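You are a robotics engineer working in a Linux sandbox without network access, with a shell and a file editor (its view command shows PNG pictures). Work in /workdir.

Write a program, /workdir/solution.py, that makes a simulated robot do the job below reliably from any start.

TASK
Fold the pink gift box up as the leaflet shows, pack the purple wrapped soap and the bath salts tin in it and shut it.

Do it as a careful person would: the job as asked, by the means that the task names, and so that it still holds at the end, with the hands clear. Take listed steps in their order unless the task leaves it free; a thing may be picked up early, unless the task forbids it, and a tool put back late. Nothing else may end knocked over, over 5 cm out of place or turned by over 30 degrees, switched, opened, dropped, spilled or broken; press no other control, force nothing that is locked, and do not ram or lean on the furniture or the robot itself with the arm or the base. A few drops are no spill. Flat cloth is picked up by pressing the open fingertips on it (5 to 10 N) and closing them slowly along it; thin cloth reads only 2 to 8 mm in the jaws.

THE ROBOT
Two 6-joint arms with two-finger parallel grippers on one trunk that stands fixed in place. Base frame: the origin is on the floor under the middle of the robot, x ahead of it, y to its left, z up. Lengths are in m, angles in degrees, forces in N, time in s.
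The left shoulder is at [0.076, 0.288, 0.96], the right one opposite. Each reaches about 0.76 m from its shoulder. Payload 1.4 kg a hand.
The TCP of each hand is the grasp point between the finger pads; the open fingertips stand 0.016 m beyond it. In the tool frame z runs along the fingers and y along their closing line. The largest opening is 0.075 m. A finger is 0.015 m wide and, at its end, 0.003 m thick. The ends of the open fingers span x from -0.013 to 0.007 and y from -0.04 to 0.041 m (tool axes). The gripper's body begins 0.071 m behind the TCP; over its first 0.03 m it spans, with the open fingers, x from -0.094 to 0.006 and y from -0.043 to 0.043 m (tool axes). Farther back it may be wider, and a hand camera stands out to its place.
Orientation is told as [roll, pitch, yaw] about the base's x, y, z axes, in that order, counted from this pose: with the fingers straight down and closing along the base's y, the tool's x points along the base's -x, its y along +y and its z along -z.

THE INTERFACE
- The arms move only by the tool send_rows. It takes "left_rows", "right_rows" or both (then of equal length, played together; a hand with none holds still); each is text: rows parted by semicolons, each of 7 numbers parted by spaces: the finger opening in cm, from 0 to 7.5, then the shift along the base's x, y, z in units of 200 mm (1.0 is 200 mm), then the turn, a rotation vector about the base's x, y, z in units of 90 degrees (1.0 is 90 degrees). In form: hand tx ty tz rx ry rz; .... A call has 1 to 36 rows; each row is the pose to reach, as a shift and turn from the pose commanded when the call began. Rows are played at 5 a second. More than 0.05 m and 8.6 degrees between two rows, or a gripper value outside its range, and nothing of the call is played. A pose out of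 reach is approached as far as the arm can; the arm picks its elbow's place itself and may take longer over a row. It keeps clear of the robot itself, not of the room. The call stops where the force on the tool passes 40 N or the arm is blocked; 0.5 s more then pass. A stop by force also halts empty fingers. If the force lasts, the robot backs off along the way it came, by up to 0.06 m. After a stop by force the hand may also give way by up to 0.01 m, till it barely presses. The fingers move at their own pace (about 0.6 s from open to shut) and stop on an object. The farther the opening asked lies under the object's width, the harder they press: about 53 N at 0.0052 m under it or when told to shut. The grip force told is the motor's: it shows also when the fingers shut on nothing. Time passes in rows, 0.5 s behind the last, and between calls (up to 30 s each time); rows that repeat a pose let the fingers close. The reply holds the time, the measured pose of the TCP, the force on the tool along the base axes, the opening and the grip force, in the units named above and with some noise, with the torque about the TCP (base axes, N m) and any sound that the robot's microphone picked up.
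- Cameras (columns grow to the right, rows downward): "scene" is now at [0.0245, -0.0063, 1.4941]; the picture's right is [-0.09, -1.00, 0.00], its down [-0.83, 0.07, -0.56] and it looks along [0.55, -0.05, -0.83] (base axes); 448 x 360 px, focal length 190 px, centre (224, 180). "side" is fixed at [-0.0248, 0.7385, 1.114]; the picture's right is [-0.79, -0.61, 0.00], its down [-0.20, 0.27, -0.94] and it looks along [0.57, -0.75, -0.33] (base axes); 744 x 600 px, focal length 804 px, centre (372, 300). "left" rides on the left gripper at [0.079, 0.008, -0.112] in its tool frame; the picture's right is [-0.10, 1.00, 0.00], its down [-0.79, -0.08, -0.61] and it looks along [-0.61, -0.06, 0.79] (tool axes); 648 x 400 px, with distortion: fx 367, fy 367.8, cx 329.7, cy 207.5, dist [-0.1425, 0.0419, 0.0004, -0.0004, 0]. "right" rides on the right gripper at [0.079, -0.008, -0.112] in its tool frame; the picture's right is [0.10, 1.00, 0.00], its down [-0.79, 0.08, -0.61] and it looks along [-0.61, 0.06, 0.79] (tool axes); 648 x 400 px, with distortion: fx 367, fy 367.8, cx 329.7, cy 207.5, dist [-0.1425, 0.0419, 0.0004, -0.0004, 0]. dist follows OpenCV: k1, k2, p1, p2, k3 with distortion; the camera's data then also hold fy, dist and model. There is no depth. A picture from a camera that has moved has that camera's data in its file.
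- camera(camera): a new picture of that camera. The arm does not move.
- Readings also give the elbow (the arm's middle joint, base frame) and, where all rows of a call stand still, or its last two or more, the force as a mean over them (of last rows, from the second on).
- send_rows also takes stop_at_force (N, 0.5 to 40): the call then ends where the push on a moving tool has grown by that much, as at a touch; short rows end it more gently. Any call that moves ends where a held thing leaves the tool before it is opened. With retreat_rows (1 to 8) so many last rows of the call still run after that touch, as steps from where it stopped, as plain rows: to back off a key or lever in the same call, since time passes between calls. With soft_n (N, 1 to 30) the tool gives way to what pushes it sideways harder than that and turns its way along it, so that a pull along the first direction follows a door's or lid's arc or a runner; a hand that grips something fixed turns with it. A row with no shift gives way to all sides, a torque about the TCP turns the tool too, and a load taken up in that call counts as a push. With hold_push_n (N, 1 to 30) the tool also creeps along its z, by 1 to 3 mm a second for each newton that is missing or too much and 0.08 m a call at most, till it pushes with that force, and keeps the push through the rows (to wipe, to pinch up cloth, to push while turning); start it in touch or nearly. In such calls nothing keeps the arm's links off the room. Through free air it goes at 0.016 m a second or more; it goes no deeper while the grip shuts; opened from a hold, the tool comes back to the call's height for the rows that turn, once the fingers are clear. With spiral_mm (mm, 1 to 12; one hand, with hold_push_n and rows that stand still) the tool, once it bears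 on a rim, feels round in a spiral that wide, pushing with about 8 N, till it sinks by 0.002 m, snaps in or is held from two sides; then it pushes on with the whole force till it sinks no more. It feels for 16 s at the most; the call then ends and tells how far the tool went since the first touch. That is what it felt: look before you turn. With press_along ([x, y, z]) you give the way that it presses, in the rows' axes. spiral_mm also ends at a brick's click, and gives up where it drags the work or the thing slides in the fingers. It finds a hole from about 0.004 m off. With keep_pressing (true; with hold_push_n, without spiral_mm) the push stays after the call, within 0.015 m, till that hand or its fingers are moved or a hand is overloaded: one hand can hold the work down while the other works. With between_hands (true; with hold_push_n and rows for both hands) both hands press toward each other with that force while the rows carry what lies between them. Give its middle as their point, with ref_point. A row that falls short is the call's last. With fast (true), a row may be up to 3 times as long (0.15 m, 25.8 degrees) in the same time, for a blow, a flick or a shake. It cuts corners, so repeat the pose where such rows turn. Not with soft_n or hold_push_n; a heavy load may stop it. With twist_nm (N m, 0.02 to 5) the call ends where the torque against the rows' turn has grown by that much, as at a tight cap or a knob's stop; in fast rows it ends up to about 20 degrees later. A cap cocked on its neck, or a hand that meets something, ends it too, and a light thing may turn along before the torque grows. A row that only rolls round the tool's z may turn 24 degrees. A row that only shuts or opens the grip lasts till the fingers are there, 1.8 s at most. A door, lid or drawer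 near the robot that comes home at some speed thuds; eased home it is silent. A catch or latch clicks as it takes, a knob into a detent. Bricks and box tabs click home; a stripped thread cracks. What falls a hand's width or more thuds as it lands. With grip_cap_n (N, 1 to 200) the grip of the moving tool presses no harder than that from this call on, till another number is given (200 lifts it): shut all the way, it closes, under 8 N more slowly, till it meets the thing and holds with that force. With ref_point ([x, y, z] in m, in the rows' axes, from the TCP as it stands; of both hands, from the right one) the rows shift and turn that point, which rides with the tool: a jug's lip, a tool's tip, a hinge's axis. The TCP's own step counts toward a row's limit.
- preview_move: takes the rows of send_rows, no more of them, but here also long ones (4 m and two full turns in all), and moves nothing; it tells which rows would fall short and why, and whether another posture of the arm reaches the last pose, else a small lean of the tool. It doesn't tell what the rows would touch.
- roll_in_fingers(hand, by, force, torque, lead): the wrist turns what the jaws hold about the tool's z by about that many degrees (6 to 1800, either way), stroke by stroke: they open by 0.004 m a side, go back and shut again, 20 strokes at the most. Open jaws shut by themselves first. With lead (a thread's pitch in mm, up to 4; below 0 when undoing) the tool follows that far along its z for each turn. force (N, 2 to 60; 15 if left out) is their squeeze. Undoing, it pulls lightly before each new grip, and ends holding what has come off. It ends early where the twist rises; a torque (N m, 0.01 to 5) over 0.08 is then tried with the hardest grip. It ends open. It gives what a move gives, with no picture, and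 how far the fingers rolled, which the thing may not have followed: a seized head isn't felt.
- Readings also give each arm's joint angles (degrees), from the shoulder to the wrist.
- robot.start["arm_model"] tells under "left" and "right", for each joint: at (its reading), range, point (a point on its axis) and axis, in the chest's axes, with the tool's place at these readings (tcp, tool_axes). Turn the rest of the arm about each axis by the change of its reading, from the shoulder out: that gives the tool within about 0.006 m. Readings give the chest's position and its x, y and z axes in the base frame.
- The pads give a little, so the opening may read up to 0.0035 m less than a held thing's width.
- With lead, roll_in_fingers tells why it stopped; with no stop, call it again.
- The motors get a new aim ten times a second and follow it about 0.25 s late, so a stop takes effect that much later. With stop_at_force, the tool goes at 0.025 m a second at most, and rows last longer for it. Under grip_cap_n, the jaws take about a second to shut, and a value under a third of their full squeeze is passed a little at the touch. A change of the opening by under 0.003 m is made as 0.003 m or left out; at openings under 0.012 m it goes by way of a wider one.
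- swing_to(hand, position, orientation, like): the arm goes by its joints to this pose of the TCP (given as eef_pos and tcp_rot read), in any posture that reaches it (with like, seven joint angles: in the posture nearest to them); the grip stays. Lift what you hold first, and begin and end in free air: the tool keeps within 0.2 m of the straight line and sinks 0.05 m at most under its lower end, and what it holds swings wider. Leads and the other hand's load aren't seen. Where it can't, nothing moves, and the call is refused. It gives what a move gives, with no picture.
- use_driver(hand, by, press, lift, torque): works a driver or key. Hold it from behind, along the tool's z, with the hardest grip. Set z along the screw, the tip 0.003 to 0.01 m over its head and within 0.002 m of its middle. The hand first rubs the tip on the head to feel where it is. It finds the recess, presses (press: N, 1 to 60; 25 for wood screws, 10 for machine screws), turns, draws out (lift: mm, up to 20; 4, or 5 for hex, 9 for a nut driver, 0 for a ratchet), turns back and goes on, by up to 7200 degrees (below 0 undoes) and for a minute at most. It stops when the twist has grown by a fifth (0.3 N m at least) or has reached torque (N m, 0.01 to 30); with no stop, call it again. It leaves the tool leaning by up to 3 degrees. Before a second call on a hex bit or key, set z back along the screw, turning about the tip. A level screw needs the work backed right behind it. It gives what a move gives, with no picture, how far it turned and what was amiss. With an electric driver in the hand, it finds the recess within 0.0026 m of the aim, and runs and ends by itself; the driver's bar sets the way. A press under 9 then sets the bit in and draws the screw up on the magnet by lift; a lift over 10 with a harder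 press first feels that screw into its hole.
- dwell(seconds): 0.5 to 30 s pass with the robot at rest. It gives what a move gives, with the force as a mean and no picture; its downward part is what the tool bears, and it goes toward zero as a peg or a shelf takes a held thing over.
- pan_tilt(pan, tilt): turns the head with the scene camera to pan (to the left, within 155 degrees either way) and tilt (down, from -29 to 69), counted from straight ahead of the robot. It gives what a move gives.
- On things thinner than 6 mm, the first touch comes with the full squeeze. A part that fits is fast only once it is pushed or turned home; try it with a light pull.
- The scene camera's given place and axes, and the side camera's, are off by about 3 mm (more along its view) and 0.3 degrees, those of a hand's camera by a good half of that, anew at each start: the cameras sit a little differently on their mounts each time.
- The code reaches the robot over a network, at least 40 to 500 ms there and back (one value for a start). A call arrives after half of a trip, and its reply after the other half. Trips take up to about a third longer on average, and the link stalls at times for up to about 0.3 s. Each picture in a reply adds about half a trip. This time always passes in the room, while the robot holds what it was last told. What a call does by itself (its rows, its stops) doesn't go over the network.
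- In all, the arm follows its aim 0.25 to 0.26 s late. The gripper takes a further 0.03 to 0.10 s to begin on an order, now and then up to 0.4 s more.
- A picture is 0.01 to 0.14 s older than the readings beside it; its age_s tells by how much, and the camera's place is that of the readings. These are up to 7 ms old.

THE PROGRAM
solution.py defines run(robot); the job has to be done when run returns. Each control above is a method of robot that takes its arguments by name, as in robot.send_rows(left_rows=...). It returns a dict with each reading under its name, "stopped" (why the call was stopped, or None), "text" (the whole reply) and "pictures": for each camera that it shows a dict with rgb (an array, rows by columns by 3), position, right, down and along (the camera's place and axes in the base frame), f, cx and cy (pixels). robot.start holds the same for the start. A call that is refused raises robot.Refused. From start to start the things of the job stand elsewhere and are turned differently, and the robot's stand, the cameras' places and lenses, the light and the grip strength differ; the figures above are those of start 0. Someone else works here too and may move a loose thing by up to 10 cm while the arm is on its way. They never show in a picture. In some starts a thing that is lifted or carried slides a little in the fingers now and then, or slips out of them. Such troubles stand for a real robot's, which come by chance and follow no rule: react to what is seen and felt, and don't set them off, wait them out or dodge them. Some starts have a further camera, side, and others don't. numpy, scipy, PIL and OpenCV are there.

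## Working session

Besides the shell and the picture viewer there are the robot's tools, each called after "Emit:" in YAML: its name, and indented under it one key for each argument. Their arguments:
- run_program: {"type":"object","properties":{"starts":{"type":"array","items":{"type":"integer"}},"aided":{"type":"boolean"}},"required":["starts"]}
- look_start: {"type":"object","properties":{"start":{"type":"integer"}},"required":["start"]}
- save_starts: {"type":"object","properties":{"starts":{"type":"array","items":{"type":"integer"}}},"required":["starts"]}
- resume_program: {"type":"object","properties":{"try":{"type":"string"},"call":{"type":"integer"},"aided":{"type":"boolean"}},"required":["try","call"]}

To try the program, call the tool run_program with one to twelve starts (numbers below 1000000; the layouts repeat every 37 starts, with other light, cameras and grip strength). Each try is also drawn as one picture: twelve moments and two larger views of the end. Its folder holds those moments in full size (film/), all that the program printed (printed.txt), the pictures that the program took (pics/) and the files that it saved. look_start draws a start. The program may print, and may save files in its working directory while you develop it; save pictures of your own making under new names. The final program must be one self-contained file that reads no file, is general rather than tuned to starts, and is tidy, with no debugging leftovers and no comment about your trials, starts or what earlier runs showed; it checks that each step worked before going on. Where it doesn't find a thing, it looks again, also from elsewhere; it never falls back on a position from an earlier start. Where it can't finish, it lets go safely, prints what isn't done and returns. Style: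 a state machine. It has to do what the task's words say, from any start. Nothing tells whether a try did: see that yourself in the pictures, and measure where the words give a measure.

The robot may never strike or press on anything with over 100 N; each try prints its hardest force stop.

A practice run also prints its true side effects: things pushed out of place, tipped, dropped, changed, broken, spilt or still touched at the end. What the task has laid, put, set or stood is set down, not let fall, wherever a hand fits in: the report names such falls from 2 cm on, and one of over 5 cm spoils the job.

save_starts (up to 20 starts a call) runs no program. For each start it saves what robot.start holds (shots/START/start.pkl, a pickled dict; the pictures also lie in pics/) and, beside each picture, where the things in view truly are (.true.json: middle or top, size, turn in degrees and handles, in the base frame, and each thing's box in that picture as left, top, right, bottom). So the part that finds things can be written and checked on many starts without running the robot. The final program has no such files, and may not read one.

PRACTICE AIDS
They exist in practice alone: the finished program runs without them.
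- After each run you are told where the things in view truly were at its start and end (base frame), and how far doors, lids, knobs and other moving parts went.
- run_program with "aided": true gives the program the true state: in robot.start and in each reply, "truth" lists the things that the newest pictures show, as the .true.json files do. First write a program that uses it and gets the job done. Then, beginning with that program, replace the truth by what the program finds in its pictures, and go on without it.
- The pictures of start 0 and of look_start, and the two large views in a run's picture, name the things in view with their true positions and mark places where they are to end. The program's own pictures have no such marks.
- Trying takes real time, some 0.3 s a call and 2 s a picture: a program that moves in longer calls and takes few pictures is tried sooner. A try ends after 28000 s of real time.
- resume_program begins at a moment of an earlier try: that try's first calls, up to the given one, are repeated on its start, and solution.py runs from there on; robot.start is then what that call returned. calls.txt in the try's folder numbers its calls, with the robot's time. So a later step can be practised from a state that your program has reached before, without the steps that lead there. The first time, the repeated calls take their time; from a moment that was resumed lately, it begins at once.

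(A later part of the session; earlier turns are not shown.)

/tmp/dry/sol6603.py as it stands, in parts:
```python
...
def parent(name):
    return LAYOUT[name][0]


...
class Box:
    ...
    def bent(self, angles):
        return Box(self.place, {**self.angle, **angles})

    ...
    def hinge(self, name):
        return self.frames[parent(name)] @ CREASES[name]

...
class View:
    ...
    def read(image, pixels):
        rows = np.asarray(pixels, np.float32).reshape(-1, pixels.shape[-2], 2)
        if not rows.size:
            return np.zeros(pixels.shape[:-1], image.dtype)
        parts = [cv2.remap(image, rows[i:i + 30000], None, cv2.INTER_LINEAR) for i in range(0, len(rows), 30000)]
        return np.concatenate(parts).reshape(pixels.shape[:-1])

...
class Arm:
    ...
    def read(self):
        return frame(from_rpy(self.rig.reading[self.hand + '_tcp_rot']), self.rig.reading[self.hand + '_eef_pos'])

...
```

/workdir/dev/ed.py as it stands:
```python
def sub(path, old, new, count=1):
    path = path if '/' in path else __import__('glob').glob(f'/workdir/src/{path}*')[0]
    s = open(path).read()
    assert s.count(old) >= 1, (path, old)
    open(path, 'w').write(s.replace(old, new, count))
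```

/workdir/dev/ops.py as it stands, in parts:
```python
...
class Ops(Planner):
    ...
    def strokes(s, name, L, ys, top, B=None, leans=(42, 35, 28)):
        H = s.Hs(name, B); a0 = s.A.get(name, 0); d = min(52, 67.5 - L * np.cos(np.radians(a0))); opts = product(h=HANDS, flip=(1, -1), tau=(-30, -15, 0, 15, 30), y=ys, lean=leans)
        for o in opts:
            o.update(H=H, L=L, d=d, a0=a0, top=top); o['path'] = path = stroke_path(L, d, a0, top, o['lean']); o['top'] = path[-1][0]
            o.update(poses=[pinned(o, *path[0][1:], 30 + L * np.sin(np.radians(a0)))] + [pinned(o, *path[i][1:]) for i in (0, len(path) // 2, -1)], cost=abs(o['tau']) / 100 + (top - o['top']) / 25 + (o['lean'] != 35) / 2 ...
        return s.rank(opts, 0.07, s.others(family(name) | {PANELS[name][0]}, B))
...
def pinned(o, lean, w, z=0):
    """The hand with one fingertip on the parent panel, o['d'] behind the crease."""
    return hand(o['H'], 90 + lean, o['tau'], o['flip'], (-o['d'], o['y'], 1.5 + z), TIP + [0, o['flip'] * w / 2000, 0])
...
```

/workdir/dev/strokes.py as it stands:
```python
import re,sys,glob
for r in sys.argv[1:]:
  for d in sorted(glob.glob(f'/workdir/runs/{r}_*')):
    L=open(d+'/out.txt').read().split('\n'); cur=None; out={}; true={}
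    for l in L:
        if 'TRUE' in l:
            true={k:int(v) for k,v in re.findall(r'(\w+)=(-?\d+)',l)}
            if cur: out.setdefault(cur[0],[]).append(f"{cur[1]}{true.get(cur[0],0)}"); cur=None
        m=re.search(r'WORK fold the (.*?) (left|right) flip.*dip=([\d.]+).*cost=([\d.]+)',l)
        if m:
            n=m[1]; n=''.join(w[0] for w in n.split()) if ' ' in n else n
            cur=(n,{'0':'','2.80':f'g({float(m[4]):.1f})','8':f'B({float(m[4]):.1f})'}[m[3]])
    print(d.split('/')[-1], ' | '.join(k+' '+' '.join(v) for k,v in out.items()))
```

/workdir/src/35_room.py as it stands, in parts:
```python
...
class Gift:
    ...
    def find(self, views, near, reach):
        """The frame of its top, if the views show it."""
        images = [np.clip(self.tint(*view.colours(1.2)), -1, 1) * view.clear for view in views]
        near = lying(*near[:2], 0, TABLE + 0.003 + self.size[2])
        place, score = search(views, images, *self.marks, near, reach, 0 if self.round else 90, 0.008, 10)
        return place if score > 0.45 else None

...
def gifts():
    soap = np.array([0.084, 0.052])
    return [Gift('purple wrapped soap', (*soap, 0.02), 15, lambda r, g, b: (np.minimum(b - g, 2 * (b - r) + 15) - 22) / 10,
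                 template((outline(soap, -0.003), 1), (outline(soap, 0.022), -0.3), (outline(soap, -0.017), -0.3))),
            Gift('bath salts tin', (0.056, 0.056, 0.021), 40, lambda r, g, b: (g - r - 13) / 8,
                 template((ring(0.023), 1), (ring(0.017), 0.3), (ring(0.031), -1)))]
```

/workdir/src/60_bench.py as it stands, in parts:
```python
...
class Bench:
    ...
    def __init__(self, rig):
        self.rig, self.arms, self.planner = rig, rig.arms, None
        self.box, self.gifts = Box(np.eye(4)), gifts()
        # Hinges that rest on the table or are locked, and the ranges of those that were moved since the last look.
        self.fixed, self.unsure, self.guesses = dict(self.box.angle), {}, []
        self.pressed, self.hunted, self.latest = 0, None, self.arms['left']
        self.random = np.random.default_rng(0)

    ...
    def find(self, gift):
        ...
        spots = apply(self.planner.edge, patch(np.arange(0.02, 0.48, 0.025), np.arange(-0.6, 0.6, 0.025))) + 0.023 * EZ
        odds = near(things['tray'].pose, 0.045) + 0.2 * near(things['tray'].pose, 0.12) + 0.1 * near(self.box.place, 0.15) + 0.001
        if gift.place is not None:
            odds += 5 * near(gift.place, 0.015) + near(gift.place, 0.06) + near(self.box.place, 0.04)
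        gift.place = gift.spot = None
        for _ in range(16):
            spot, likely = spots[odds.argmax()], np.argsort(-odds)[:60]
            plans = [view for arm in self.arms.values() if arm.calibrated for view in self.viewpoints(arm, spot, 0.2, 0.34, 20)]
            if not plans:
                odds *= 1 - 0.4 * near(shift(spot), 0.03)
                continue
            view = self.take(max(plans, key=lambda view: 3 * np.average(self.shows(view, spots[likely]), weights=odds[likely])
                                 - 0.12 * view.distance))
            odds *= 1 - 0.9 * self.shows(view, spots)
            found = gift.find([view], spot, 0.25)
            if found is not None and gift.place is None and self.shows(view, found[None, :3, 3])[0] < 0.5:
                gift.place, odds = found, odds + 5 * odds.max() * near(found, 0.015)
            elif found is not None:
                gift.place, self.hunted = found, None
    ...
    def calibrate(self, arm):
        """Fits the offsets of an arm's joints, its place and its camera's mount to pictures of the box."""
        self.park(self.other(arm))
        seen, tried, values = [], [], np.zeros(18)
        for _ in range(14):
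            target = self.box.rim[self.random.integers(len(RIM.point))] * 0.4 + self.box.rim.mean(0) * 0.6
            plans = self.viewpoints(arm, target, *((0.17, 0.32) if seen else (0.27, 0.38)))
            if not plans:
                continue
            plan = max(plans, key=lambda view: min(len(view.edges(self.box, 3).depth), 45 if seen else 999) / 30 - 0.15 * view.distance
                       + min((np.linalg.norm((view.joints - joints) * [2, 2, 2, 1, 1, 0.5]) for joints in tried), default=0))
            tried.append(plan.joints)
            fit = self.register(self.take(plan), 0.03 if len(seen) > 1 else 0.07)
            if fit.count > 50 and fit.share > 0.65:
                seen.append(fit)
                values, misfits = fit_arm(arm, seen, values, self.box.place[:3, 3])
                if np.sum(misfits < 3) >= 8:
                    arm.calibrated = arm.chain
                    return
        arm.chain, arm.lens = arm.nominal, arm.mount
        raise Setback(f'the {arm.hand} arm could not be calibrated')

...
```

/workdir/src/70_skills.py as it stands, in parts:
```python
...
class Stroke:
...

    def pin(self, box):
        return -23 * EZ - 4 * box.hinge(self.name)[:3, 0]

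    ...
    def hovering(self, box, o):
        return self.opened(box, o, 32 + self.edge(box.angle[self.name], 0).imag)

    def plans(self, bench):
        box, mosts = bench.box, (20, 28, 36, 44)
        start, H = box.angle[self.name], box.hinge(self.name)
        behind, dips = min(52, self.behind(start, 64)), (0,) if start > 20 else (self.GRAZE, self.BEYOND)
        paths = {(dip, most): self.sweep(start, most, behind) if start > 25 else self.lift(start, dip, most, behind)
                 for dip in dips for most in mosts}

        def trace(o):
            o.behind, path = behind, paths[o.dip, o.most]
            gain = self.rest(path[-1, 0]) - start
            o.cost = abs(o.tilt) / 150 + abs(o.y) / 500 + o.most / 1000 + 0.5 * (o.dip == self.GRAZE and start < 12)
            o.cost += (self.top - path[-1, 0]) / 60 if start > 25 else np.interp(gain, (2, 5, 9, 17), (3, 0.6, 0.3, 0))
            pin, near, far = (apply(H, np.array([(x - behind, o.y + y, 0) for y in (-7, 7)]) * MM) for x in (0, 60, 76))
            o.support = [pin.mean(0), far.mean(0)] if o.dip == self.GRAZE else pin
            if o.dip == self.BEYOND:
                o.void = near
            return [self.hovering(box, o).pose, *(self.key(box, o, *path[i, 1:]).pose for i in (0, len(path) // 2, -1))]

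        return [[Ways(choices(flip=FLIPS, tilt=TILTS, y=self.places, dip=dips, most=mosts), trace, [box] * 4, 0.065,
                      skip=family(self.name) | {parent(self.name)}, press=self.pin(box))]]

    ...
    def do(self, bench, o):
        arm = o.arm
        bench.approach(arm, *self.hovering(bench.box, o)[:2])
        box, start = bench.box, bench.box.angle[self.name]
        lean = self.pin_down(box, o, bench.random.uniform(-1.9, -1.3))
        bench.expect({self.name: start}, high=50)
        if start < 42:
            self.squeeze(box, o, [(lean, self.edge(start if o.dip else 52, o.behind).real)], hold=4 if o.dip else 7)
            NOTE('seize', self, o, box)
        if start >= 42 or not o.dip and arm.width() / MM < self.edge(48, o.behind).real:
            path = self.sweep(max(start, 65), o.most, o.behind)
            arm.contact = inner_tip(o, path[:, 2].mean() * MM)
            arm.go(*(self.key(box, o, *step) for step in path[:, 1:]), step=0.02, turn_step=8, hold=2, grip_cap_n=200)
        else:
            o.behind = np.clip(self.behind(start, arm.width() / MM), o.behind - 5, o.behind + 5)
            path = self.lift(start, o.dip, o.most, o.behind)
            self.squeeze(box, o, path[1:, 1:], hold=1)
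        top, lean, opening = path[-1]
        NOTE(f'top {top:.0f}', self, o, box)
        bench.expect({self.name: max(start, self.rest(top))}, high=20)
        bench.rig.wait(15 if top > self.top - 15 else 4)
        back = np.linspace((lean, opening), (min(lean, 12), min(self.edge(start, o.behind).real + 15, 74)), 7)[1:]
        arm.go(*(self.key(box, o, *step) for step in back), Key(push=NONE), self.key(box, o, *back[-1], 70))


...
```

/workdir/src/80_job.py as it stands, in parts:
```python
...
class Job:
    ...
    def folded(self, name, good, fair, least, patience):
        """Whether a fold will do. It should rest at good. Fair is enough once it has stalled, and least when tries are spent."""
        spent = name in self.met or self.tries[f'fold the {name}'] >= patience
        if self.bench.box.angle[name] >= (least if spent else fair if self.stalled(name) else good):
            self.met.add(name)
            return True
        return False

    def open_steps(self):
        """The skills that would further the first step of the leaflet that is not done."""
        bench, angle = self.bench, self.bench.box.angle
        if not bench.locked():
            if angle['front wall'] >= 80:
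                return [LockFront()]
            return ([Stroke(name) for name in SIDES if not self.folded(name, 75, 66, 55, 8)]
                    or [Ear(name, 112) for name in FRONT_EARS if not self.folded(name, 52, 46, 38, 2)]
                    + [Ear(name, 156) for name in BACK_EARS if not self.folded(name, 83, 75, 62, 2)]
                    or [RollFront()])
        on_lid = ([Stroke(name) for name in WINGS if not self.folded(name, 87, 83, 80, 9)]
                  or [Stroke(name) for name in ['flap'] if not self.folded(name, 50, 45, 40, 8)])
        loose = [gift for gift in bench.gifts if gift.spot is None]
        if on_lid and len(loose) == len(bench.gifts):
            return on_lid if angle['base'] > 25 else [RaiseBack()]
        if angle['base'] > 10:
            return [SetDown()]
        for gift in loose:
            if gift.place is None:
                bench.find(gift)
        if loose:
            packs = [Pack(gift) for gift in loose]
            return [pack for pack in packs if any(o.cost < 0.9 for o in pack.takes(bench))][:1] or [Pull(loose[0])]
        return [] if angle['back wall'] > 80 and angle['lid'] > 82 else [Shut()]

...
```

```bash
cd /workdir; cat dev/shuts.py dev/ed.py dev/st.py dev/build.py; cat src/90_dev.py
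```

```text
import re,glob,sys
for d in sorted(sum((glob.glob(f'/workdir/runs/{p}_start*') for p in sys.argv[1:]),[])):
    try: L=open(d+'/out.txt').read().split('\n')
    except: continue
    idx=[i for i,l in enumerate(L) if 'WORK shut' in l]
    for n,i in enumerate(idx[:2]):
        st={}
        tr=[l for l in L[:i] if ' TRUE ' in l]
        if not tr: continue
        t=tr[-1]; 
        for k,v in re.findall(r'(\w+)=(-?[\d.]+)',t): st[k]=float(v)
        p0=[int(x) for x in re.search(r'TRUE\s+(\S+)',t)[1].split(',')]; yaw=float(re.search(r'yaw (\S+)',t)[1]); p=p0
        import math; bk=(-math.sin(math.radians(yaw)),math.cos(math.radians(yaw)))
        out=[f"{d.split('/')[-1]:12} {n} {L[i].split('|')[1].split()[0][0]} l{st.get('lid',0):.0f} f{st.get('flap',0):.0f}"]; k=0; last=None; rows=[]
        for l in L[i+1:]:
            if ' TRUE ' in l: out.append('END '+' '.join(re.findall(r'(?:lid|flap)=\S+',l))); break
            m=re.search(r'\]\s+(\w+):(\d+) (\w) miss (\S+) w(\d+)',l)
            if not m: continue
            for a,v in re.findall(r'(\w+)=(-?[\d.]+)',l): st[a]=float(v)
            q=re.search(r'F \S+ (\d+,-?\d+,7\d\d)',l)
            if q: p=[int(x) for x in q[1].split(',')]
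            ms=[int(x) for x in m[4].split(',')]
            rows.append((m[1],int(m[5])>50,round(ms[0]*bk[0]+ms[1]*bk[1]),ms[2],round((p[0]-p0[0])*bk[0]+(p[1]-p0[1])*bk[1]),st.get('bw',0),st.get('lid',0),st.get('flap',0)))
        H=[r for r in rows if r[1]]
        f=lambda r:f"m{r[2]},{r[3]} b{r[4]} {r[5]:.0f}/{r[6]:.0f}/{r[7]:.0f}"
        S=[r for r in H if r[0]=='serv']
        if not S: continue
        j=H.index(S[0]); e=max(k for k,r in enumerate(H) if r[0]=='serv')
        print(out[0],'|',f(H[j-1]),'|',f(S[0]),'| lid',min(r[6] for r in S),max(r[6] for r in S),'|',f(S[-1]),'|',f(H[e+1]) if len(H)>e+1 else '',out[-1][-18:])
def sub(path, old, new, count=1):
    path = path if '/' in path else __import__('glob').glob(f'/workdir/src/{path}*')[0]
    s = open(path).read()
    assert s.count(old) >= 1, (path, old)
    open(path, 'w').write(s.replace(old, new, count))
"""helpers: load a saved state with the current sources"""
import glob, sys, os
text = '\n\n'.join(open(f).read() for f in sorted(glob.glob('/workdir/src/[1-9]*.py')))
exec(compile(text, 'all', 'exec'))
np.set_printoptions(precision=2, suppress=True, linewidth=200)
def P(*a): _print(*a)
def state(run, call):
    DEV.robot = SimpleNamespace(start={})
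    job, calls, truth = Loader(io.BytesIO(zlib.decompress(open(f'/workdir/runs/{run}/state_{call:04d}.bin', 'rb').read()))).load()
    DEV.job, DEV.truth = job, truth
    return job, job.bench
CONFIG['save'] = 0
"""build.py [final] [key=value ...] [state=run/state_N.bin]"""
import sys, glob, base64, ast
final = 'final' in sys.argv[1:]
text = '\n\n'.join(open(f).read().strip('\n') + '\n' for f in sorted(glob.glob('/workdir/src/[1-8]*.py')))
if not final:
    cfg, extra = {}, ''
    for a in sys.argv[1:]:
        k, v = a.split('=', 1)
        if k == 'state':
            out = {}
            for spec in v.split(','):
                r, n = spec.split(':'); t = float([l for l in open(f'/workdir/runs/{r}/out.txt') if l.startswith(f'[{n} t')][0].split()[1][1:])
                out[t] = base64.b64encode(open(f'/workdir/runs/{r}/state_{int(n):04d}.bin', 'rb').read()).decode()
            v = out
        elif k == 'until': v = v.split(',')
        elif k == 'extra': extra = open(f'/workdir/dev/{v}.py').read()
        elif k != "patch": v = eval(v)
        cfg[k] = v
    text += open('/workdir/src/90_dev.py').read().replace('#CONFIG#', f'CONFIG = {cfg!r}') + extra
compile(text, 'solution.py', 'exec'); open('/workdir/solution.py', 'w').write(text); print(len(text.splitlines()), 'lines')


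# ================================================================ development hooks
import base64, io, pickle, time, zlib, traceback, os
CONFIG = {}
#CONFIG#
DEV = SimpleNamespace(out=None, calls=0, truth={}, t=0, pics=0, job=None, cpu=0, views=[])
def P(*a):
    if DEV.out is None: DEV.out = open('out.txt', 'w')
    print(f'[{DEV.calls} t{DEV.t:.0f} c{time.process_time() - DEV.cpu:.0f}]', *a, file=DEV.out, flush=True)
def fm(v): return ','.join(str(int(round(x))) for x in v)
def short(n): return n.replace('pink gift box ', '').replace('lid wing', 'wing').replace('lid flap', 'flap')
def ab(k): return ''.join(w[0] for w in k.split()) if ' ' in k else k
def angles(A): return ' '.join(f'{ab(k)}={v:.0f}' for k, v in A.items() if abs(v) > 1.5)
def true_box():
    t = DEV.truth.get('pink gift box')
    if not t: return ''
    A = {short(k): v['now'] for k, v in DEV.truth.items() if k.startswith('pink gift box ') and 'now' in v}
    return f"{fm(np.array(t['centre']) * 1000)} yaw {t['yaw']:.1f} tilt {t.get('tilt', 0):.0f} " + angles({k: A[k] for k in PANELS if k in A})
def est_box(box): return f"{fm(box.point(0, 0, 0, 'base') * 1000)} yaw {wrapped(heading(box.place)):.1f} " + angles(box.angle)

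def tru(name): return next((v['now'] for k, v in DEV.truth.items() if short(k) == name), 0)
def NOTE(s, skill, o, box):
    if not DEV.truth or not CONFIG.get('notes', 1): return
    arm = o.arm; H = box.hinge(skill.name); R = H[:3, :3].T; z = -(R @ arm.pose()[:3, 2]); a = tru(skill.name)
    tips = [apply(inv(H) @ arm.pose(), inner_tip(o, m * arm.width())) * 1000 for m in (1, -1)]
    P(f'   {s:7} a={a:5.1f} lean {np.degrees(np.arctan2(-z[0], z[2])):5.1f} w {arm.width() * 1000:.1f} g {arm.grip()} pin {fm(tips[0])} out {fm(tips[1])}',
      'card', fm(R @ (DEV.truth['pink gift box']['centre'] - box.point(0, 0, 0, 'base')) * 1000), 'F', fm(R @ arm.rig.reading[arm.hand + '_force']), 'cmd', fm([np.linalg.norm(gap(arm.commanded, arm.read())[:3]) * 1000]))
_call = Rig.call
def call(self, name, **k):
    try: r = _call(self, name, **k)
    except Setback as e: P('REFUSED', name, e); raise
    DEV.calls += 1; DEV.t = r.get('time', DEV.t)
    for t in r.get('truth') or []: DEV.truth[t['name']] = t
    if name == 'camera' and CONFIG.get('pics', 1):
        for c, p in r['pictures'].items(): cv2.imwrite(f'my_{DEV.calls:04d}_{c}.jpg', p['rgb'][..., ::-1], [cv2.IMWRITE_JPEG_QUALITY, 92])
    if r.get('stopped'): P('  stopped:', r['stopped'][:90])
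    if 'heard' in r['text']: P('  ', re.findall('heard:.*', r['text']))
    if 'out of reach' in r['text']: P('   out of reach')
    return r
Rig.call = call

def changes():
    now = true_box().replace('yaw ', 'y=').replace('tilt ', 't=').split(); old = getattr(DEV, 'told', []); DEV.told = now
    return ' '.join([w for w in now if w not in old] + [w.split('=')[0] + '=0' for w in old if '=' in w and not any(v.startswith(w.split('=')[0] + '=') for v in now)])
_move = Rig.move
def move(self, keys, **k):
    f = sys._getframe(1)
    while f.f_code.co_name in ('go', 'move'): f = f.f_back
    try: _move(self, keys, **k)
    finally:
        if CONFIG.get('moves', 1) and f.f_code.co_name not in ('travel',):
            for a in keys:
                P(f"    {f.f_code.co_name[:4]}:{f.f_lineno % 1000} {a.hand[0]} miss {fm(a.miss() * 1000)} w{a.width() * 1000:.0f} {'p ' + fm(a.push) if a.push.any() else ''} F {fm(self.reading[a.hand + '_force'])}",
                  changes() if CONFIG.get('moves', 1) > 1 else '')
import sys
Rig.move = move

def traced(cls, name, before=None, after=None):
    old = getattr(cls, name)
    def new(self, *a, **k):
        if before: before(self, *a, **k)
        r = old(self, *a, **k)
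        if after: after(self, r, *a, **k)
        return r
    new.__name__ = name
    setattr(cls, name, new)

def light(view):
    v = copy.copy(view); v.__dict__.pop('odds', None); v.__dict__.pop('arm', None)
    return dict(pose=v.pose, f=v.f, centre=v.centre, size=v.size, clear=cv2.imencode('.png', v.clear)[1], jpg=cv2.imencode('.jpg', v.rgb[..., ::-1], [cv2.IMWRITE_JPEG_QUALITY, 96])[1])
def keep(kind, bench, views, **more):
    if CONFIG.get('pics', 1):
        pickle.dump(dict(views=[light(v) for v in views], place=bench.box.place, angle=bench.box.angle, fixed=bench.fixed, unsure=bench.unsure,
                         guesses=[g.angle for g in bench.guesses], truth=DEV.truth, **more), open(f'v_{DEV.calls:04d}_{kind}.pkl', 'wb'))
def fit_text(f): return f'n {f.count}/{f.expected} share {f.share:.2f} score {f.score:.0f} missed {[ab(m) for m in f.missed]}'
def explained(b, f, views):
    P('  explain', len(views), fit_text(f), '|', est_box(f.box))
    keep('look', b, views, fit=(f.box.place, f.box.angle, [v.pose for v in f.views]))
traced(Bench, 'explain', None, explained)
traced(Bench, 'look', None, lambda b, r: (P('SEEN ', est_box(b.box)), P('TRUE ', true_box())))
traced(Bench, 'register', None, lambda b, f, v, reach: (P('  register', fit_text(f), fm(gap(f.views[0].pose, v.pose) * np.repeat([1000, 57.3], 3))),
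                                                      keep('reg', b, [v], fit=(f.box.place, f.box.angle, [u.pose for u in f.views]))))
traced(Bench, 'survey', None, lambda b, r, pan: P('SURVEY', est_box(b.box), '| true', true_box(), '| edge', fm(b.planner.edge[:2, 3] * 1000),
       {k: fm(t.pose[:3, 3] * 1000) for k, t in b.planner.things.items()}))
traced(Bench, 'find', None, lambda b, r, g: P('FOUND', g.name, fm(g.place[:3, 3] * 1000), round(heading(g.place)), 'packed' * (g.spot is not None),
       '| true', [(fm(np.array(t['centre']) * 1000), t.get('yaw')) for k, t in DEV.truth.items() if k == g.name]))
_fit_arm = fit_arm
def fit_arm(arm, fits, values, centre):
    v, m = _fit_arm(arm, fits, values, centre)
    P('  cal', arm.hand, np.degrees(v[:6]).round(1), 'moved', fm(v[12:15] * 1000), np.degrees(v[15:]).round(1), 'misfit', m.round(1)); return v, m
_refine = refine
def refine(views, box, *a):
    f = _refine(views, box, *a)
    if sys._getframe(1).f_code.co_name == 'glance':
        P('  glance', fit_text(f), 'view', (gap(f.views[0].pose, views[0].pose) * np.repeat([1000, 57.3], 3)).round(1), 'box', fm(gap(f.box.place, box.place)[:2] * 1000))
        keep('glance', DEV.job.bench, views, fit=(f.box.place, f.box.angle, [u.pose for u in f.views]))
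    return f
def option(o): return o.arm.hand + ' ' + ' '.join(f'{k}={v:.2f}' if isinstance(v, float) else f'{k}={v}' for k, v in vars(o).items() if np.isscalar(v))
def chose(j, r):
    if r.__name__ == 'carry': P('== CARRY for', j.skill.label, option(j.leg), '->', est_box(j.bench.box.at(j.leg.moves[-1] @ j.bench.box.place))[:24])
    elif r.__name__ == 'work': P('== WORK', j.skill.label, ' | '.join(map(option, j.picks)))
    else: P('==', r.__name__)

class Saver(pickle.Pickler):
    def persistent_id(self, o):
        if o is DEV.job.bench.rig.robot: return 'robot'
        if isinstance(o, type) and globals().get(o.__name__) is o and o.__module__ == Box.__module__: return 'class ' + o.__name__
        if callable(o) and getattr(o, '__name__', '') == '<lambda>': return 'tint %d' % [g.tint for g in DEV.job.bench.gifts].index(o)
        if isinstance(o, np.ndarray) and o.size > 200000 and (o.ndim == 3 or o.dtype == np.float32): return 'none'
        if o is DEV.job.bench.rig.reading: return 'reading'
class Loader(pickle.Unpickler):
    def persistent_load(self, k):
        return {'robot': DEV.robot, 'none': None, 'reading': DEV.robot.start}[k] if ' ' not in k else globals().get(k[6:], SimpleNamespace) if k[0] == 'c' else gifts()[int(k[5:])].tint
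class Stop(BaseException): pass
def choosing(j):
    if CONFIG.get('save', 1):
        b = io.BytesIO(); Saver(b).dump((j, DEV.calls, DEV.truth)); open(f'state_{DEV.calls:04d}.bin', 'wb').write(zlib.compress(b.getvalue()))
    if any(s.label.endswith(w) for w in CONFIG.get('until', []) for s in j.open_steps()) or DEV.t > CONFIG.get('time', 1e9) + DEV.t0: raise Stop
traced(Job, 'choose', choosing, chose)
traced(Job, 'after', lambda j, e, s: None if isinstance(e, Setback) else P('CRASH', traceback.format_exc()))
_print = print
def print(*a, **k):
    if 'file' not in k: P('PRINT', *a)
    _print(*a, **k)

def run(robot):
    DEV.cpu, DEV.robot, DEV.t0 = time.process_time(), robot, robot.start.get('time', 0)
    try:
        if 'state' in CONFIG and not (robot.start.get('time', 9) < 0.5):
            DEV.job, DEV.calls, DEV.truth = Loader(io.BytesIO(zlib.decompress(base64.b64decode(CONFIG['state'][min(CONFIG['state'], key=lambda t: abs(t - DEV.t0))])))).load()
            DEV.job.start = DEV.job.choose
            exec(CONFIG.get('patch', ''), globals(), dict(job=DEV.job, bench=DEV.job.bench))
        else:
            for t in robot.start.get('truth') or []: DEV.truth[t['name']] = t
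            DEV.job = Job(robot)
        DEV.job.run()
    except Stop: P('STOP')
    except Exception: P('CRASH', traceback.format_exc()); _print('CRASH', traceback.format_exc()[-300:])
    P('END', true_box(), dict(DEV.job.tries), 'setbacks', DEV.job.setbacks)
```

```bash
cd /workdir; cat src/50_planner.py
```

```text
# ---------------------------------------------------------------- planning
# "Room" is a clearance on a common scale: 1 where it is ample, 0 where none is left.

# The cost of having no way at all: for the step in hand, and for a later one, before which the box can still be moved.
DEAREST = 9, 2


def shortfall(room):
    """What it costs to have only this much room."""
    return np.where(room > 0, np.maximum(1 - room, 0) ** 2 + 0.03 * np.maximum(2.5 - room, 0), np.inf)


def card_room(box, poses, opening, touch=(), skip=()):
    """Per pose, the room between the hand and the card. The fingertips may meet the panels in touch."""
    def need(z, touched):
        return np.where(touched, np.interp(z, (-0.06, -0.015, 0), (0.005, -0.002, -0.008)), np.interp(z, (-0.06, 0), (0.007, 0.002)))

    keep, touched = (np.isin(RIM.panel, [PANELS.index(name) for name in names]) for names in (set(PANELS) - set(skip), touch))
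    local = (box.rim[keep] - poses[:, None, :3, 3]) @ poses[:, :3, :3]
    spare = (hand_distance(local, opening) - HALF_CARD * MM - need(local[..., 2], touched[keep])).min(1)
    hand = np.vstack(hand_parts(round(opening, 3)))
    points = apply(poses, hand)
    for name in {'base', 'back wall', 'lid', 'front wall', *SIDES} - set(skip):
        spare = np.minimum(spare, (box.block(name).distance(points) - need(hand[:, 2], name in touch)).min(1))
    return spare / 0.006


class Ways:
    """The ways in which a hand might do its part, cheapest first.

    trace gives an option's tool poses, one for each of boxes; with no boxes, these poses do not move with the box. It also
    sets the option's cost, and may set its support (one or two points that must have the table under them), its void (two
    that must not), its errand (poses elsewhere, which shun must keep clear of) and the hand that it is for.
    press is a force (N) that the hand should be able to exert.
    """

    def __init__(self, options, trace, boxes, opening, touch=(), skip=(), ignore=(), press=NONE, shun=None):
        poses, room = np.array([trace(option) for option in options]), np.full(len(options), 9.0)
        for k, box in enumerate(boxes):
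            left = room > 0
            if left.any():
                room[left] = np.minimum(room[left], card_room(box, poses[left, k], opening, touch, skip))
        cost = shortfall(room) + np.array([option.cost for option in options])
        order = np.argsort(cost)[:np.isfinite(cost).sum()]
        self.options, self.poses, self.cost = [options[i] for i in order], poses[order], cost[order]
        self.opening, self.ignore, self.press, self.shun, self.still = opening, ignore, press, shun, not boxes
        self.hands = np.array([getattr(option, 'hand', '') for option in self.options])
        self.support, self.void = (np.reshape([np.broadcast_to(getattr(option, name, anywhere), (2, 3)) for option in self.options], (-1, 2, 3))
                                   for name, anywhere in (('support', 2 * EX), ('void', -2 * EX)))


class Shape:
    """An arm in one posture, as an obstacle to the other."""

    def __init__(self, arm, joints, opening):
        (points,), radii = arm.chain.body(joints, round(opening, 3))
        self.tool, self.opening = arm.chain.poses(joints)[0], opening
        self.centres, self.radii = points[radii > 0], radii[radii > 0]

    def room(self, arm, joints, opening):
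        points, radii = arm.chain.body(joints, round(opening, 3))
        to_arm = (np.linalg.norm(points[:, :, None] - self.centres, axis=-1) - self.radii).min(-1)
        to_hand = hand_distance(apply(inv(self.tool), points), self.opening)
        return (np.minimum(to_hand - 0.003, to_arm - 0.014) - radii).min(1) / 0.02


class Planner:
    """Knows the furniture. Picks the ways to work, the places for the box and the paths through free air."""
    CORE = patch((-0.04, 0.04), (-0.03, 0.085))

    def __init__(self, rig, table, leaflet, tray):
        self.arms, self.random = rig.arms, np.random.default_rng(0)
        self.edge, self.table = table, Block(table, (0, -2, -0.06), (2, 2, 0))
        slope = leaflet @ frame(turn(EY * np.arctan2(LEAFLET.back, LEAFLET.height)))
        self.things = {'leaflet': Block(slope, (0, -LEAFLET.width / 2, -0.1),
                                        (0.2, LEAFLET.width / 2, np.hypot(LEAFLET.back, LEAFLET.height))),
                       'tray': Block(tray, (*-TRAY / 2, 0), (*TRAY / 2, 0.026)),
                       # A nook with a basket on its roof stands on the table's far left corner.
                       'roof': Block(table, (0.37, leaflet[1, 3], 0.29), (1, 1, 0.6)),
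                       'wall': Block(table, (0.41, leaflet[1, 3] + 0.56, 0), (1, 1, 0.6))}

    def inland(self, points):
        return apply(inv(self.edge), points)[..., 0]

    def clearance(self, arm, joints, opening, touching=True, ignore=()):
        """Per posture, the room between an arm and the robot and the furniture. Touching fingers may meet the table."""
        points, radii = arm.chain.body(joints, round(opening, 3))
        fingers = np.r_[np.vstack(hand_parts(round(opening, 3)))[:, 2] > -0.045, np.zeros((radii > 0).sum(), bool)]
        from_column = np.linalg.norm(points[:, :-6, :2] - arm.chain.point[0, :2], axis=-1) - radii[:-6]
        rooms = [(from_column - 0.1) / 0.03, (self.table.distance(points) - radii - 0.003 + fingers * touching) / 0.012]
        rooms += [(block.distance(points) - radii - 0.005) / 0.02
                  for block in (TRUNK, SHELF, *(self.things[name] for name in self.things if name not in ignore))]
        return np.min([room.min(1) for room in rooms], 0)

    def picks(self, ways, arm, moved):
        """The best of the ways for one arm, were the box moved by this much."""
        footing = np.minimum(self.inland(apply(moved, ways.support)) - 0.008, -0.004 - self.inland(apply(moved, ways.void))).min(1) / 0.008
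        left = np.flatnonzero((footing > 0) & (ways.hands != OTHER[arm.hand]))
        if not len(left):
            return []
        poses = ways.poses[left] if ways.still else moved @ ways.poses[left]
        joints, ease = (v.reshape(*poses.shape[:2], -1) for v in arm.chain.ease(poses.reshape(-1, 4, 4)))
        room = np.where(np.abs(np.diff(joints, axis=1)).max((1, 2), initial=0) < 1.8, ease.min((1, 2)), -1)
        cost = ways.cost[left] + shortfall(footing[left] + 0.2)
        order = np.argsort(cost + shortfall(room))[:min((room > 0).sum(), 24)]
        if not len(order):
            return []
        clear = self.clearance(arm, joints[order].reshape(-1, 6), ways.opening, True, ways.ignore).reshape(len(order), -1)
        cost = cost[order] + shortfall(np.minimum(room[order], clear.min(1)))
        if ways.shun:
            errands = inv(moved) @ np.concatenate([ways.options[i].errand for i in left[order]])
            cost += shortfall(card_room(ways.shun, errands, ways.opening).reshape(len(order), -1).min(1))
        if ways.press.any():
            far = arm.chain.yields(joints[order].reshape(-1, 6), moved[:3, :3] @ ways.press, TIP)[1].reshape(len(order), -1)
            cost += 0.6 * np.maximum(far[:, 1:].mean(1) / MOST_LEAD - 0.7, 0)
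        return [SimpleNamespace(**{**vars(ways.options[left[i]]), 'cost': c}, arm=arm, poses=poses[i], joints=joints[i])
                for c, i in sorted(zip(cost, order)) if np.isfinite(c)]

    def best(self, roles, moved=np.eye(4), bound=np.inf):
        """Cost and picks for a worker alone, or for a worker and a holder that keep clear of each other."""
        best = bound, None
        for hand, arm in self.arms.items():
            workers = self.picks(roles[0], arm, moved)
            if not workers or workers[0].cost >= best[0]:
                continue
            if len(roles) == 1:
                best = workers[0].cost, workers[:1]
                continue
            for holder in self.picks(roles[1], self.arms[OTHER[hand]], moved):
                rivals = [worker for worker in workers[:10] if worker.cost + holder.cost < best[0]]
                if rivals:
                    room = Shape(holder.arm, holder.joints[-1], roles[1].opening).room(
                        arm, np.concatenate([worker.joints for worker in rivals]), roles[0].opening)
                    cost = shortfall(room.reshape(len(rivals), -1).min(1)) + [holder.cost + worker.cost for worker in rivals]
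                    if cost.min() < best[0]:
                        best = cost.min(), [rivals[cost.argmin()], holder]
        return best if best[1] else (np.inf, None)

    def stations(self, box):
        """A grid of moves of the box, the cell that leaves it be, and how much room it has in each cell."""
        x, y, yaw = *box.place[:2, 3], heading(box.place)
        dx, dy = np.arange(-15, 16) * 0.02, np.arange(-14, 15) * 0.04
        dx = dx[(dx == 0) | (np.abs(self.inland(box.place[:3, 3]) + dx - 0.15) < 0.14)]
        dy = dy[(dy == 0) | (np.abs(y + dy - 0.08) < 0.28)]
        moves = np.array([[[lying(x + a, y + b, yaw + c) @ inv(box.place) for c in range(0, 360, 15)] for b in dy] for a in dx])
        here, flat = (np.abs(dx).argmin(), np.abs(dy).argmin(), 0), moves.reshape(-1, 4, 4)
        points = apply(flat, box.rim[::2])
        room = np.min([block.distance(points).min(1) for block in (TRUNK, SHELF, *self.things.values())], 0) / 0.02 - 0.3
        room = np.minimum(room, self.inland(apply(flat @ box.place, self.CORE)).min(1) / 0.01).reshape(moves.shape[:3])
        return moves, here, np.where(room >= min(room[here], 0), np.maximum(room, 0.05), -1)

    def carries(self, grips, moves, here, fit):
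        """Per cell, the cost of getting the box there; and a function that gives the first leg of that way."""
        cells, links, turning = np.arange(fit.size).reshape(fit.shape), [], any(o.side for o in grips.options)
        free, holds = np.flatnonzero(fit > 0), list(itertools.product(self.arms.values(), range(len(grips.options))))
        steps = [d for d in itertools.product((-1, 0, 1), repeat=3) if d > (0, 0, 0) and (turning or not d[2])]
        nearby = [np.roll(np.pad(cells, [(1, 1), (1, 1), (0, 0)], constant_values=-1), d, (0, 1, 2))[1:-1, 1:-1].ravel() for d in steps]
        for n, (arm, i) in enumerate(holds, 1):
            joints, room, moved = np.zeros((fit.size + 1, 6)), np.full(fit.size + 1, -1.0), moves.reshape(-1, 4, 4)[free]
            joints[free], room[free] = arm.chain.ease(moved @ grips.poses[i, -1])
            room[free] = np.minimum(room[free], np.maximum(self.inland(apply(moved, grips.support[i])).min(1) / 0.01, 0.4))
            near = np.flatnonzero(room > 0.3)
            if len(near):
                room[near] = np.minimum(room[near], self.clearance(arm, joints[near], grips.opening))
            near = np.flatnonzero(room > 0.3)
            cramped = np.clip(0.3 - arm.chain.ease(moves.reshape(-1, 4, 4)[near] @ grips.poses[i, 0])[1], 0, 3)
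            links.append((near, near + n * fit.size, 0.06 + 0.3 * cramped + (grips.cost[i] + shortfall(room[near])) / 6))
            for d, others in zip(steps, nearby):
                a = near[(room[others[near]] > 0.3) & (np.abs(joints[near] - joints[others[near]]).max(1) < 0.6)]
                tight = shortfall(np.minimum(fit.flat[a], fit.flat[others[a]]))
                links.append((a + n * fit.size, others[a] + n * fit.size, 0.006 * np.linalg.norm(d) + 0.1 * tight))
        size = fit.size * (len(holds) + 1)
        starts, ends, lengths = map(np.concatenate, zip(*links or [(free[:0],) * 3]))
        cost, before = dijkstra(coo_matrix((lengths, (starts, ends)), (size, size)), False, cells[here], True)

        def first_leg(cell):
            nodes = [cell]
            while before[nodes[0]] >= 0:
                nodes.insert(0, before[nodes[0]])
            leg = list(itertools.takewhile(lambda node: node >= fit.size, nodes[1:]))
            arm, i = holds[leg[0] // fit.size - 1]
            return SimpleNamespace(**vars(grips.options[i]), arm=arm, moves=[moves.reshape(-1, 4, 4)[node % fit.size] for node in leg])

        return cost[:fit.size], first_leg

    def station(self, box, wishes, grips, bound):
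        """The wish that costs least once the box is moved for it, and the first leg of that move; or Nones if none is under bound."""
        moves, here, fit = self.stations(box)
        way_there, first_leg = self.carries(grips, moves, here, fit)
        way_there = np.where(way_there > 0, way_there + 0.3 * shortfall(fit.ravel()), np.inf)
        floors, best = [[min(sum(ways.cost.min(initial=9) for ways in roles) + 0.05, most) for roles, most in zip(wish.plans, DEAREST)]
                        for wish in wishes], None
        for cell in np.argsort(way_there):
            hopes = [way_there[cell] + wish.wear + sum(floor) for wish, floor in zip(wishes, floors)]
            if min(hopes) + 0.15 >= bound:
                break
            for wish, floor, total in zip(wishes, floors, hopes):
                for roles, least, most in zip(wish.plans, floor, DEAREST):
                    if total < bound:
                        total += min(self.best(roles, moves.reshape(-1, 4, 4)[cell], bound - total + least)[0], most) - least
                if total < bound:
                    bound, best = total, (wish, cell)
        return (best[0], first_leg(best[1])) if best else (None, None)

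    def free_room(self, arm, joints, opening, boxes):
        return self.rooms(arm, joints, opening, boxes).min(0)

    def rooms(self, arm, joints, opening, boxes):
        """Per posture, the room that an arm has to its limits, the furniture, the other arm and the box in any of these states."""
        poses, other = arm.chain.poses(joints), self.arms[OTHER[arm.hand]]
        (solved, ease), (points, radii) = arm.chain.ease(poses), arm.chain.body(joints, round(opening, 3))
        rooms = [np.where(np.abs(solved - joints).max(1) < 0.01, ease + 0.5, -1), self.clearance(arm, joints, opening, False),
                 Shape(other, other.goal, other.opening).room(arm, joints, opening)]
        for box in boxes:
            blocks = [box.block(name) for name in PANELS]
            rooms += [card_room(box, poses, opening) / 2.5]
            rooms += [(block.distance(points[:, radii > 0]) - radii[radii > 0]).min(1) / 0.015 for block in blocks]
            if arm.load is not None:
                rooms += [arm.load.distance((box.rim - poses[:, None, :3, 3]) @ poses[:, :3, :3]).min(1) / 0.008]
                rooms += [block.distance(apply(poses, arm.load.grid(3))).min(1) / 0.008 for block in (*blocks, *self.things.values())]
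        return np.array([*rooms[:3], np.min(rooms[3:], 0)])

    def path(self, arm, pose, opening, boxes):
        """Postures along a way through free air to a pose. It may be tight only near an end that is tight in the same way."""
        start, (end, home) = arm.goal, arm.chain.solve([pose, HOME[arm.hand]])[0]
        at_ends = self.rooms(arm, np.array([start, end]), opening, boxes) - 0.05

        def routes():
            yield ()
            for a, b in ((0.035, 0), (0.04, 0.04), (0.08, 0.08), (0.02, 0.1), (0.1, 0.02), (0.14, 0.14)):
                yield arm.chain.solve([raised(arm.aim(), a), raised(pose, b)])[0]
            for a, b in ((0.05, 0.05), (0.12, 0.05), (0.05, 0.12)):
                yield arm.chain.solve([backed(arm.aim(), a), backed(pose, b)])[0]
            for _ in range(120):
                via = start + np.sort(self.random.random(2))[:, None] * (end - start)
                via[:, :5] += (home - via)[:, :5] * self.random.uniform(0, 0.8)
                yield via + self.random.normal((0, -0.15, -0.1, 0, 0, 0), 0.15, (2, 6))

        def judged(via, fineness):
            path = np.concatenate([np.linspace(a, b, fineness * (int(np.abs(b - a) @ [10, 10, 10, 5, 5, 4]) + 2) + 1)[1:]
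                                   for a, b in zip([start, *via], [*via, end])])
            far = np.linalg.norm(arm.chain.poses(path)[:, None, :3, 3] - [arm.aim()[:3, 3], pose[:3, 3]], axis=-1)
            rooms = self.rooms(arm, path, opening, boxes)
            return SimpleNamespace(path=path[fineness - 1::fineness], rooms=rooms.min(1),
                                   spare=(rooms - np.minimum((at_ends[:, None] + 6 * far).min(-1), 1)).min())

        best = None
        for via in routes():
            if not best or judged(via, 1).spare > best.spare + 0.03:
                best = max(filter(None, (best, judged(via, 4))), key=lambda route: route.spare)
            if best.spare > -0.05:
                break
        if np.any(best.rooms < np.minimum(at_ends.min(1) - 0.4, 0)):
            raise Setback(f'no clear way for the {arm.hand} arm')
        return best.path
```

```bash
cd /workdir; cat > /tmp/e1.py <<'EOF'
exec(open('/workdir/dev/ed.py').read())
sub('35', "lambda r, g, b: (np.minimum(b - g, 2 * (b - r) + 15) - 22) / 10", "lambda r, g, b: np.minimum(b - g - 12, b - g - 0.6 * (r - g)) / 6")
sub('35', "score > 0.45 else None", "score > 0.42 else None")
sub('60', """        for _ in range(14):
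            target = self.box.rim""", """        for _ in range(40):
            target = self.box.rim""")
sub('60', """            if not plans:
                continue
            plan = max(plans, key=lambda view: min(len(view.edges""", """            if not plans or len(tried) == 14:
                continue
            plan = max(plans, key=lambda view: min(len(view.edges""")
sub('60', "self.pressed, self.hunted, self.latest = 0, None, self.arms['left']", "self.pressed, self.hunted, self.latest, self.strokes = 0, None, self.arms['left'], []")
sub('70', """    def pin(self, box):
        return""", """    def pinned(self, box):
        \"\"\"The box once the pin has pressed the card onto the table.\"\"\"
        return box.bent({'lid': 0, 'base': box.angle['base'] + box.angle['lid']}) if parent(self.name) == 'lid' else box

    def pin(self, box):
        return""")
sub('70', """        box, mosts = bench.box, (20, 28, 36, 44)
        start, H = box.angle[self.name], box.hinge(self.name)
""", """        box, mosts = self.pinned(bench.box), (20, 28, 36, 44)
        start, H = box.angle[self.name], box.hinge(self.name)
        in_vain = [o for name, angle, o in bench.strokes if name == self.name and angle > start - 2]
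""")
sub('70', """            pin, near, far = (""", """            o.cost += sum(0.12 * (o.dip == old.dip == self.GRAZE) + 0.05 * (o.flip == old.flip) + 0.03 * (o.y == old.y) for old in in_vain)
            pin, near, far = (""")
sub('70', "return [self.hovering(box, o).pose, *(", "return [self.hovering(bench.box, o).pose, *(")
sub('70', "trace, [box] * 4, 0.065,", "trace, [bench.box, box, box, box], 0.065,")
sub('70', """        box, start = bench.box, bench.box.angle[self.name]
        lean = self.pin_down""", """        box, start = self.pinned(bench.box), bench.box.angle[self.name]
        bench.strokes.append((self.name, start, o))
        lean = self.pin_down""")
sub('80', "self.folded(name, 50, 45, 40, 8)", "self.folded(name, 55, 50, 43, 8)")
EOF
python3 /tmp/e1.py; python3 dev/shuts.py 105; python3 dev/strokes.py 105 | grep -i flap | head -60
```

```text
105_start16  0 r l0 f64 | m-4,5 b1 90/67/64 | m-2,4 b0 90/67/64 | lid 67.0 75.0 | m0,-3 b1 86/75/112 | m-4,5 b8 87/86/92 END lid=94 flap=86
105_start2   0 r l0 f62 | m-5,4 b0 90/63/62 | m-2,2 b-1 90/65/72 | lid 65.0 76.0 | m-3,-2 b10 86/75/90 | m-3,-8 b10 90/71/96 END lid=43 flap=62
105_start2   1 r l43 f62 | m-6,7 b1 86/71/62 | m-2,4 b1 89/68/62 | lid 63.0 69.0 | m9,-6 b-9 84/69/121 | m6,-14 b-9 85/69/119 END lid=43 flap=70
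105_start23  0 l l6 f46 | m-6,6 b0 90/68/46 | m-4,3 b-3 90/68/46 | lid 65.0 84.0 | m-6,-1 b10 87/84/58 | m-6,2 b11 87/86/48 END lid=51 flap=36
105_start23  1 l l51 f36 | m-5,7 b1 87/72/36 | m-5,4 b1 87/72/36 | lid 71.0 87.0 | m1,-1 b0 89/87/32 | m-10,10 b0 90/86/32 END lid=51 flap=38
105_start27  0 r l0 f62 | m-3,3 b0 90/62/62 | m-1,2 b0 90/64/68 | lid 64.0 74.0 | m0,-1 b2 86/74/112 | m0,1 b2 86/80/114 END lid=92 flap=88
105_start29  0 r l0 f64 | m-5,6 b4 90/66/64 | m-3,4 b3 90/66/64 | lid 62.0 70.0 | m7,-5 b-5 89/65/127 | m1,-3 b-2 86/78/130 END lid=91 flap=88
105_start30  0 r l0 f52 | m-4,5 b2 90/65/52 | m-3,4 b1 90/65/53 | lid 65.0 75.0 | m0,-2 b5 86/75/107 | m-1,0 b6 86/81/103 END lid=94 flap=86
105_start31  0 l l0 f62 | m-4,4 b-2 90/68/62 | m0,2 b-4 89/70/63 | lid 70.0 82.0 | m-1,0 b4 86/82/95 | m-2,1 b4 87/86/92 END lid=95 flap=85
105_start32  0 r l0 f63 | m-5,5 b1 90/69/63 | m-3,3 b-1 90/69/63 | lid 69.0 75.0 | m1,-3 b1 86/75/115 | m-1,-3 b1 86/81/123 END lid=95 flap=85
105_start35  0 r l0 f63 | m-3,6 b1 90/68/63 | m-2,4 b0 90/67/63 | lid 66.0 75.0 | m-4,-3 b5 86/75/105 | m-4,5 b8 87/86/92 END lid=93 flap=86
105_start6   0 l l0 f62 | m-4,3 b-4 90/64/62 | m2,1 b-7 87/68/67 | lid 68.0 76.0 | m1,1 b-4 86/76/110 | m-5,5 b4 87/86/92 END lid=91 flap=89
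105_start16 rs B(0.3)15 B(0.3)30 68 82 | ls B(0.1)24 39 81 | lw B(0.1)20 31 58 99 | rw B(0.1)21 39 92 | flap B(0.3)22 B(0.3)50 64
105_start2 rs B(0.1)19 32 80 | ls B(0.1)7 B(0.2)24 24 24 41 81 | lw B(0.1)30 57 98 | rw B(0.1)30 80 99 | flap B(0.1)20 37 62
105_start23 ls B(0.3)16 B(0.2)33 56 81 | rs B(0.4)19 31 49 81 | rw B(0.1)19 33 59 98 | lw B(0.1)18 B(0.2)39 67 99 | flap B(0.1)18 B(0.2)30 32 33 33 34 38 46
105_start25 rs B(0.2)25 38 81 | ls B(0.1)18 30 58 82 | lw B(0.1)22 44 93 | rw B(0.4)22 50 99 | flap B(0.1)20 B(0.2)42 64
105_start27 rs B(0.2)23 32 44 79 | ls B(0.1)22 34 76 | lw B(0.0)22 38 88 | rw B(0.3)21 B(0.3)47 97 | flap B(0.2)21 37 62
105_start29 rs B(0.4)23 36 76 | ls B(0.2)21 31 80 | lw B(0.2)20 g(0.1)35 70 100 100 | rw B(0.1)29 50 96 | flap B(0.1)20 B(0.2)40 64
105_start30 rs B(0.1)24 36 70 82 | ls B(0.1)24 39 80 | lw B(0.1)23 48 94 | rw B(0.1)23 37 83 100 | flap B(0.2)22 B(0.2)52
105_start31 ls g(0.7)19 g(0.2)36 81 | rs g(0.6)17 g(0.1)35 63 80 | lw B(0.1)23 51 94 | rw g(0.6)22 48 98 | flap B(0.3)22 g(0.3)43 62
105_start32 rs B(0.2)22 32 68 82 | ls B(0.2)21 33 76 | lw B(0.2)20 B(0.2)48 91 | rw B(0.1)20 B(0.1)48 93 | flap B(0.2)28 39 63
105_start35 rs B(0.2)16 B(0.2)28 34 48 80 | ls B(0.1)20 32 44 78 | lw B(0.1)20 B(0.1)47 84 99 | rw B(0.1)23 38 91 91 | flap B(0.2)22 B(0.3)41 63
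105_start6 rs g(0.6)13 g(0.2)28 43 77 | ls g(0.9)0 g(0.9)9 g(1.0)23 35 71 81 | lw B(0.1)21 55 61 99 | rw g(0.5)8 g(0.5)27 51 98 | flap B(0.8)22 36 62
```

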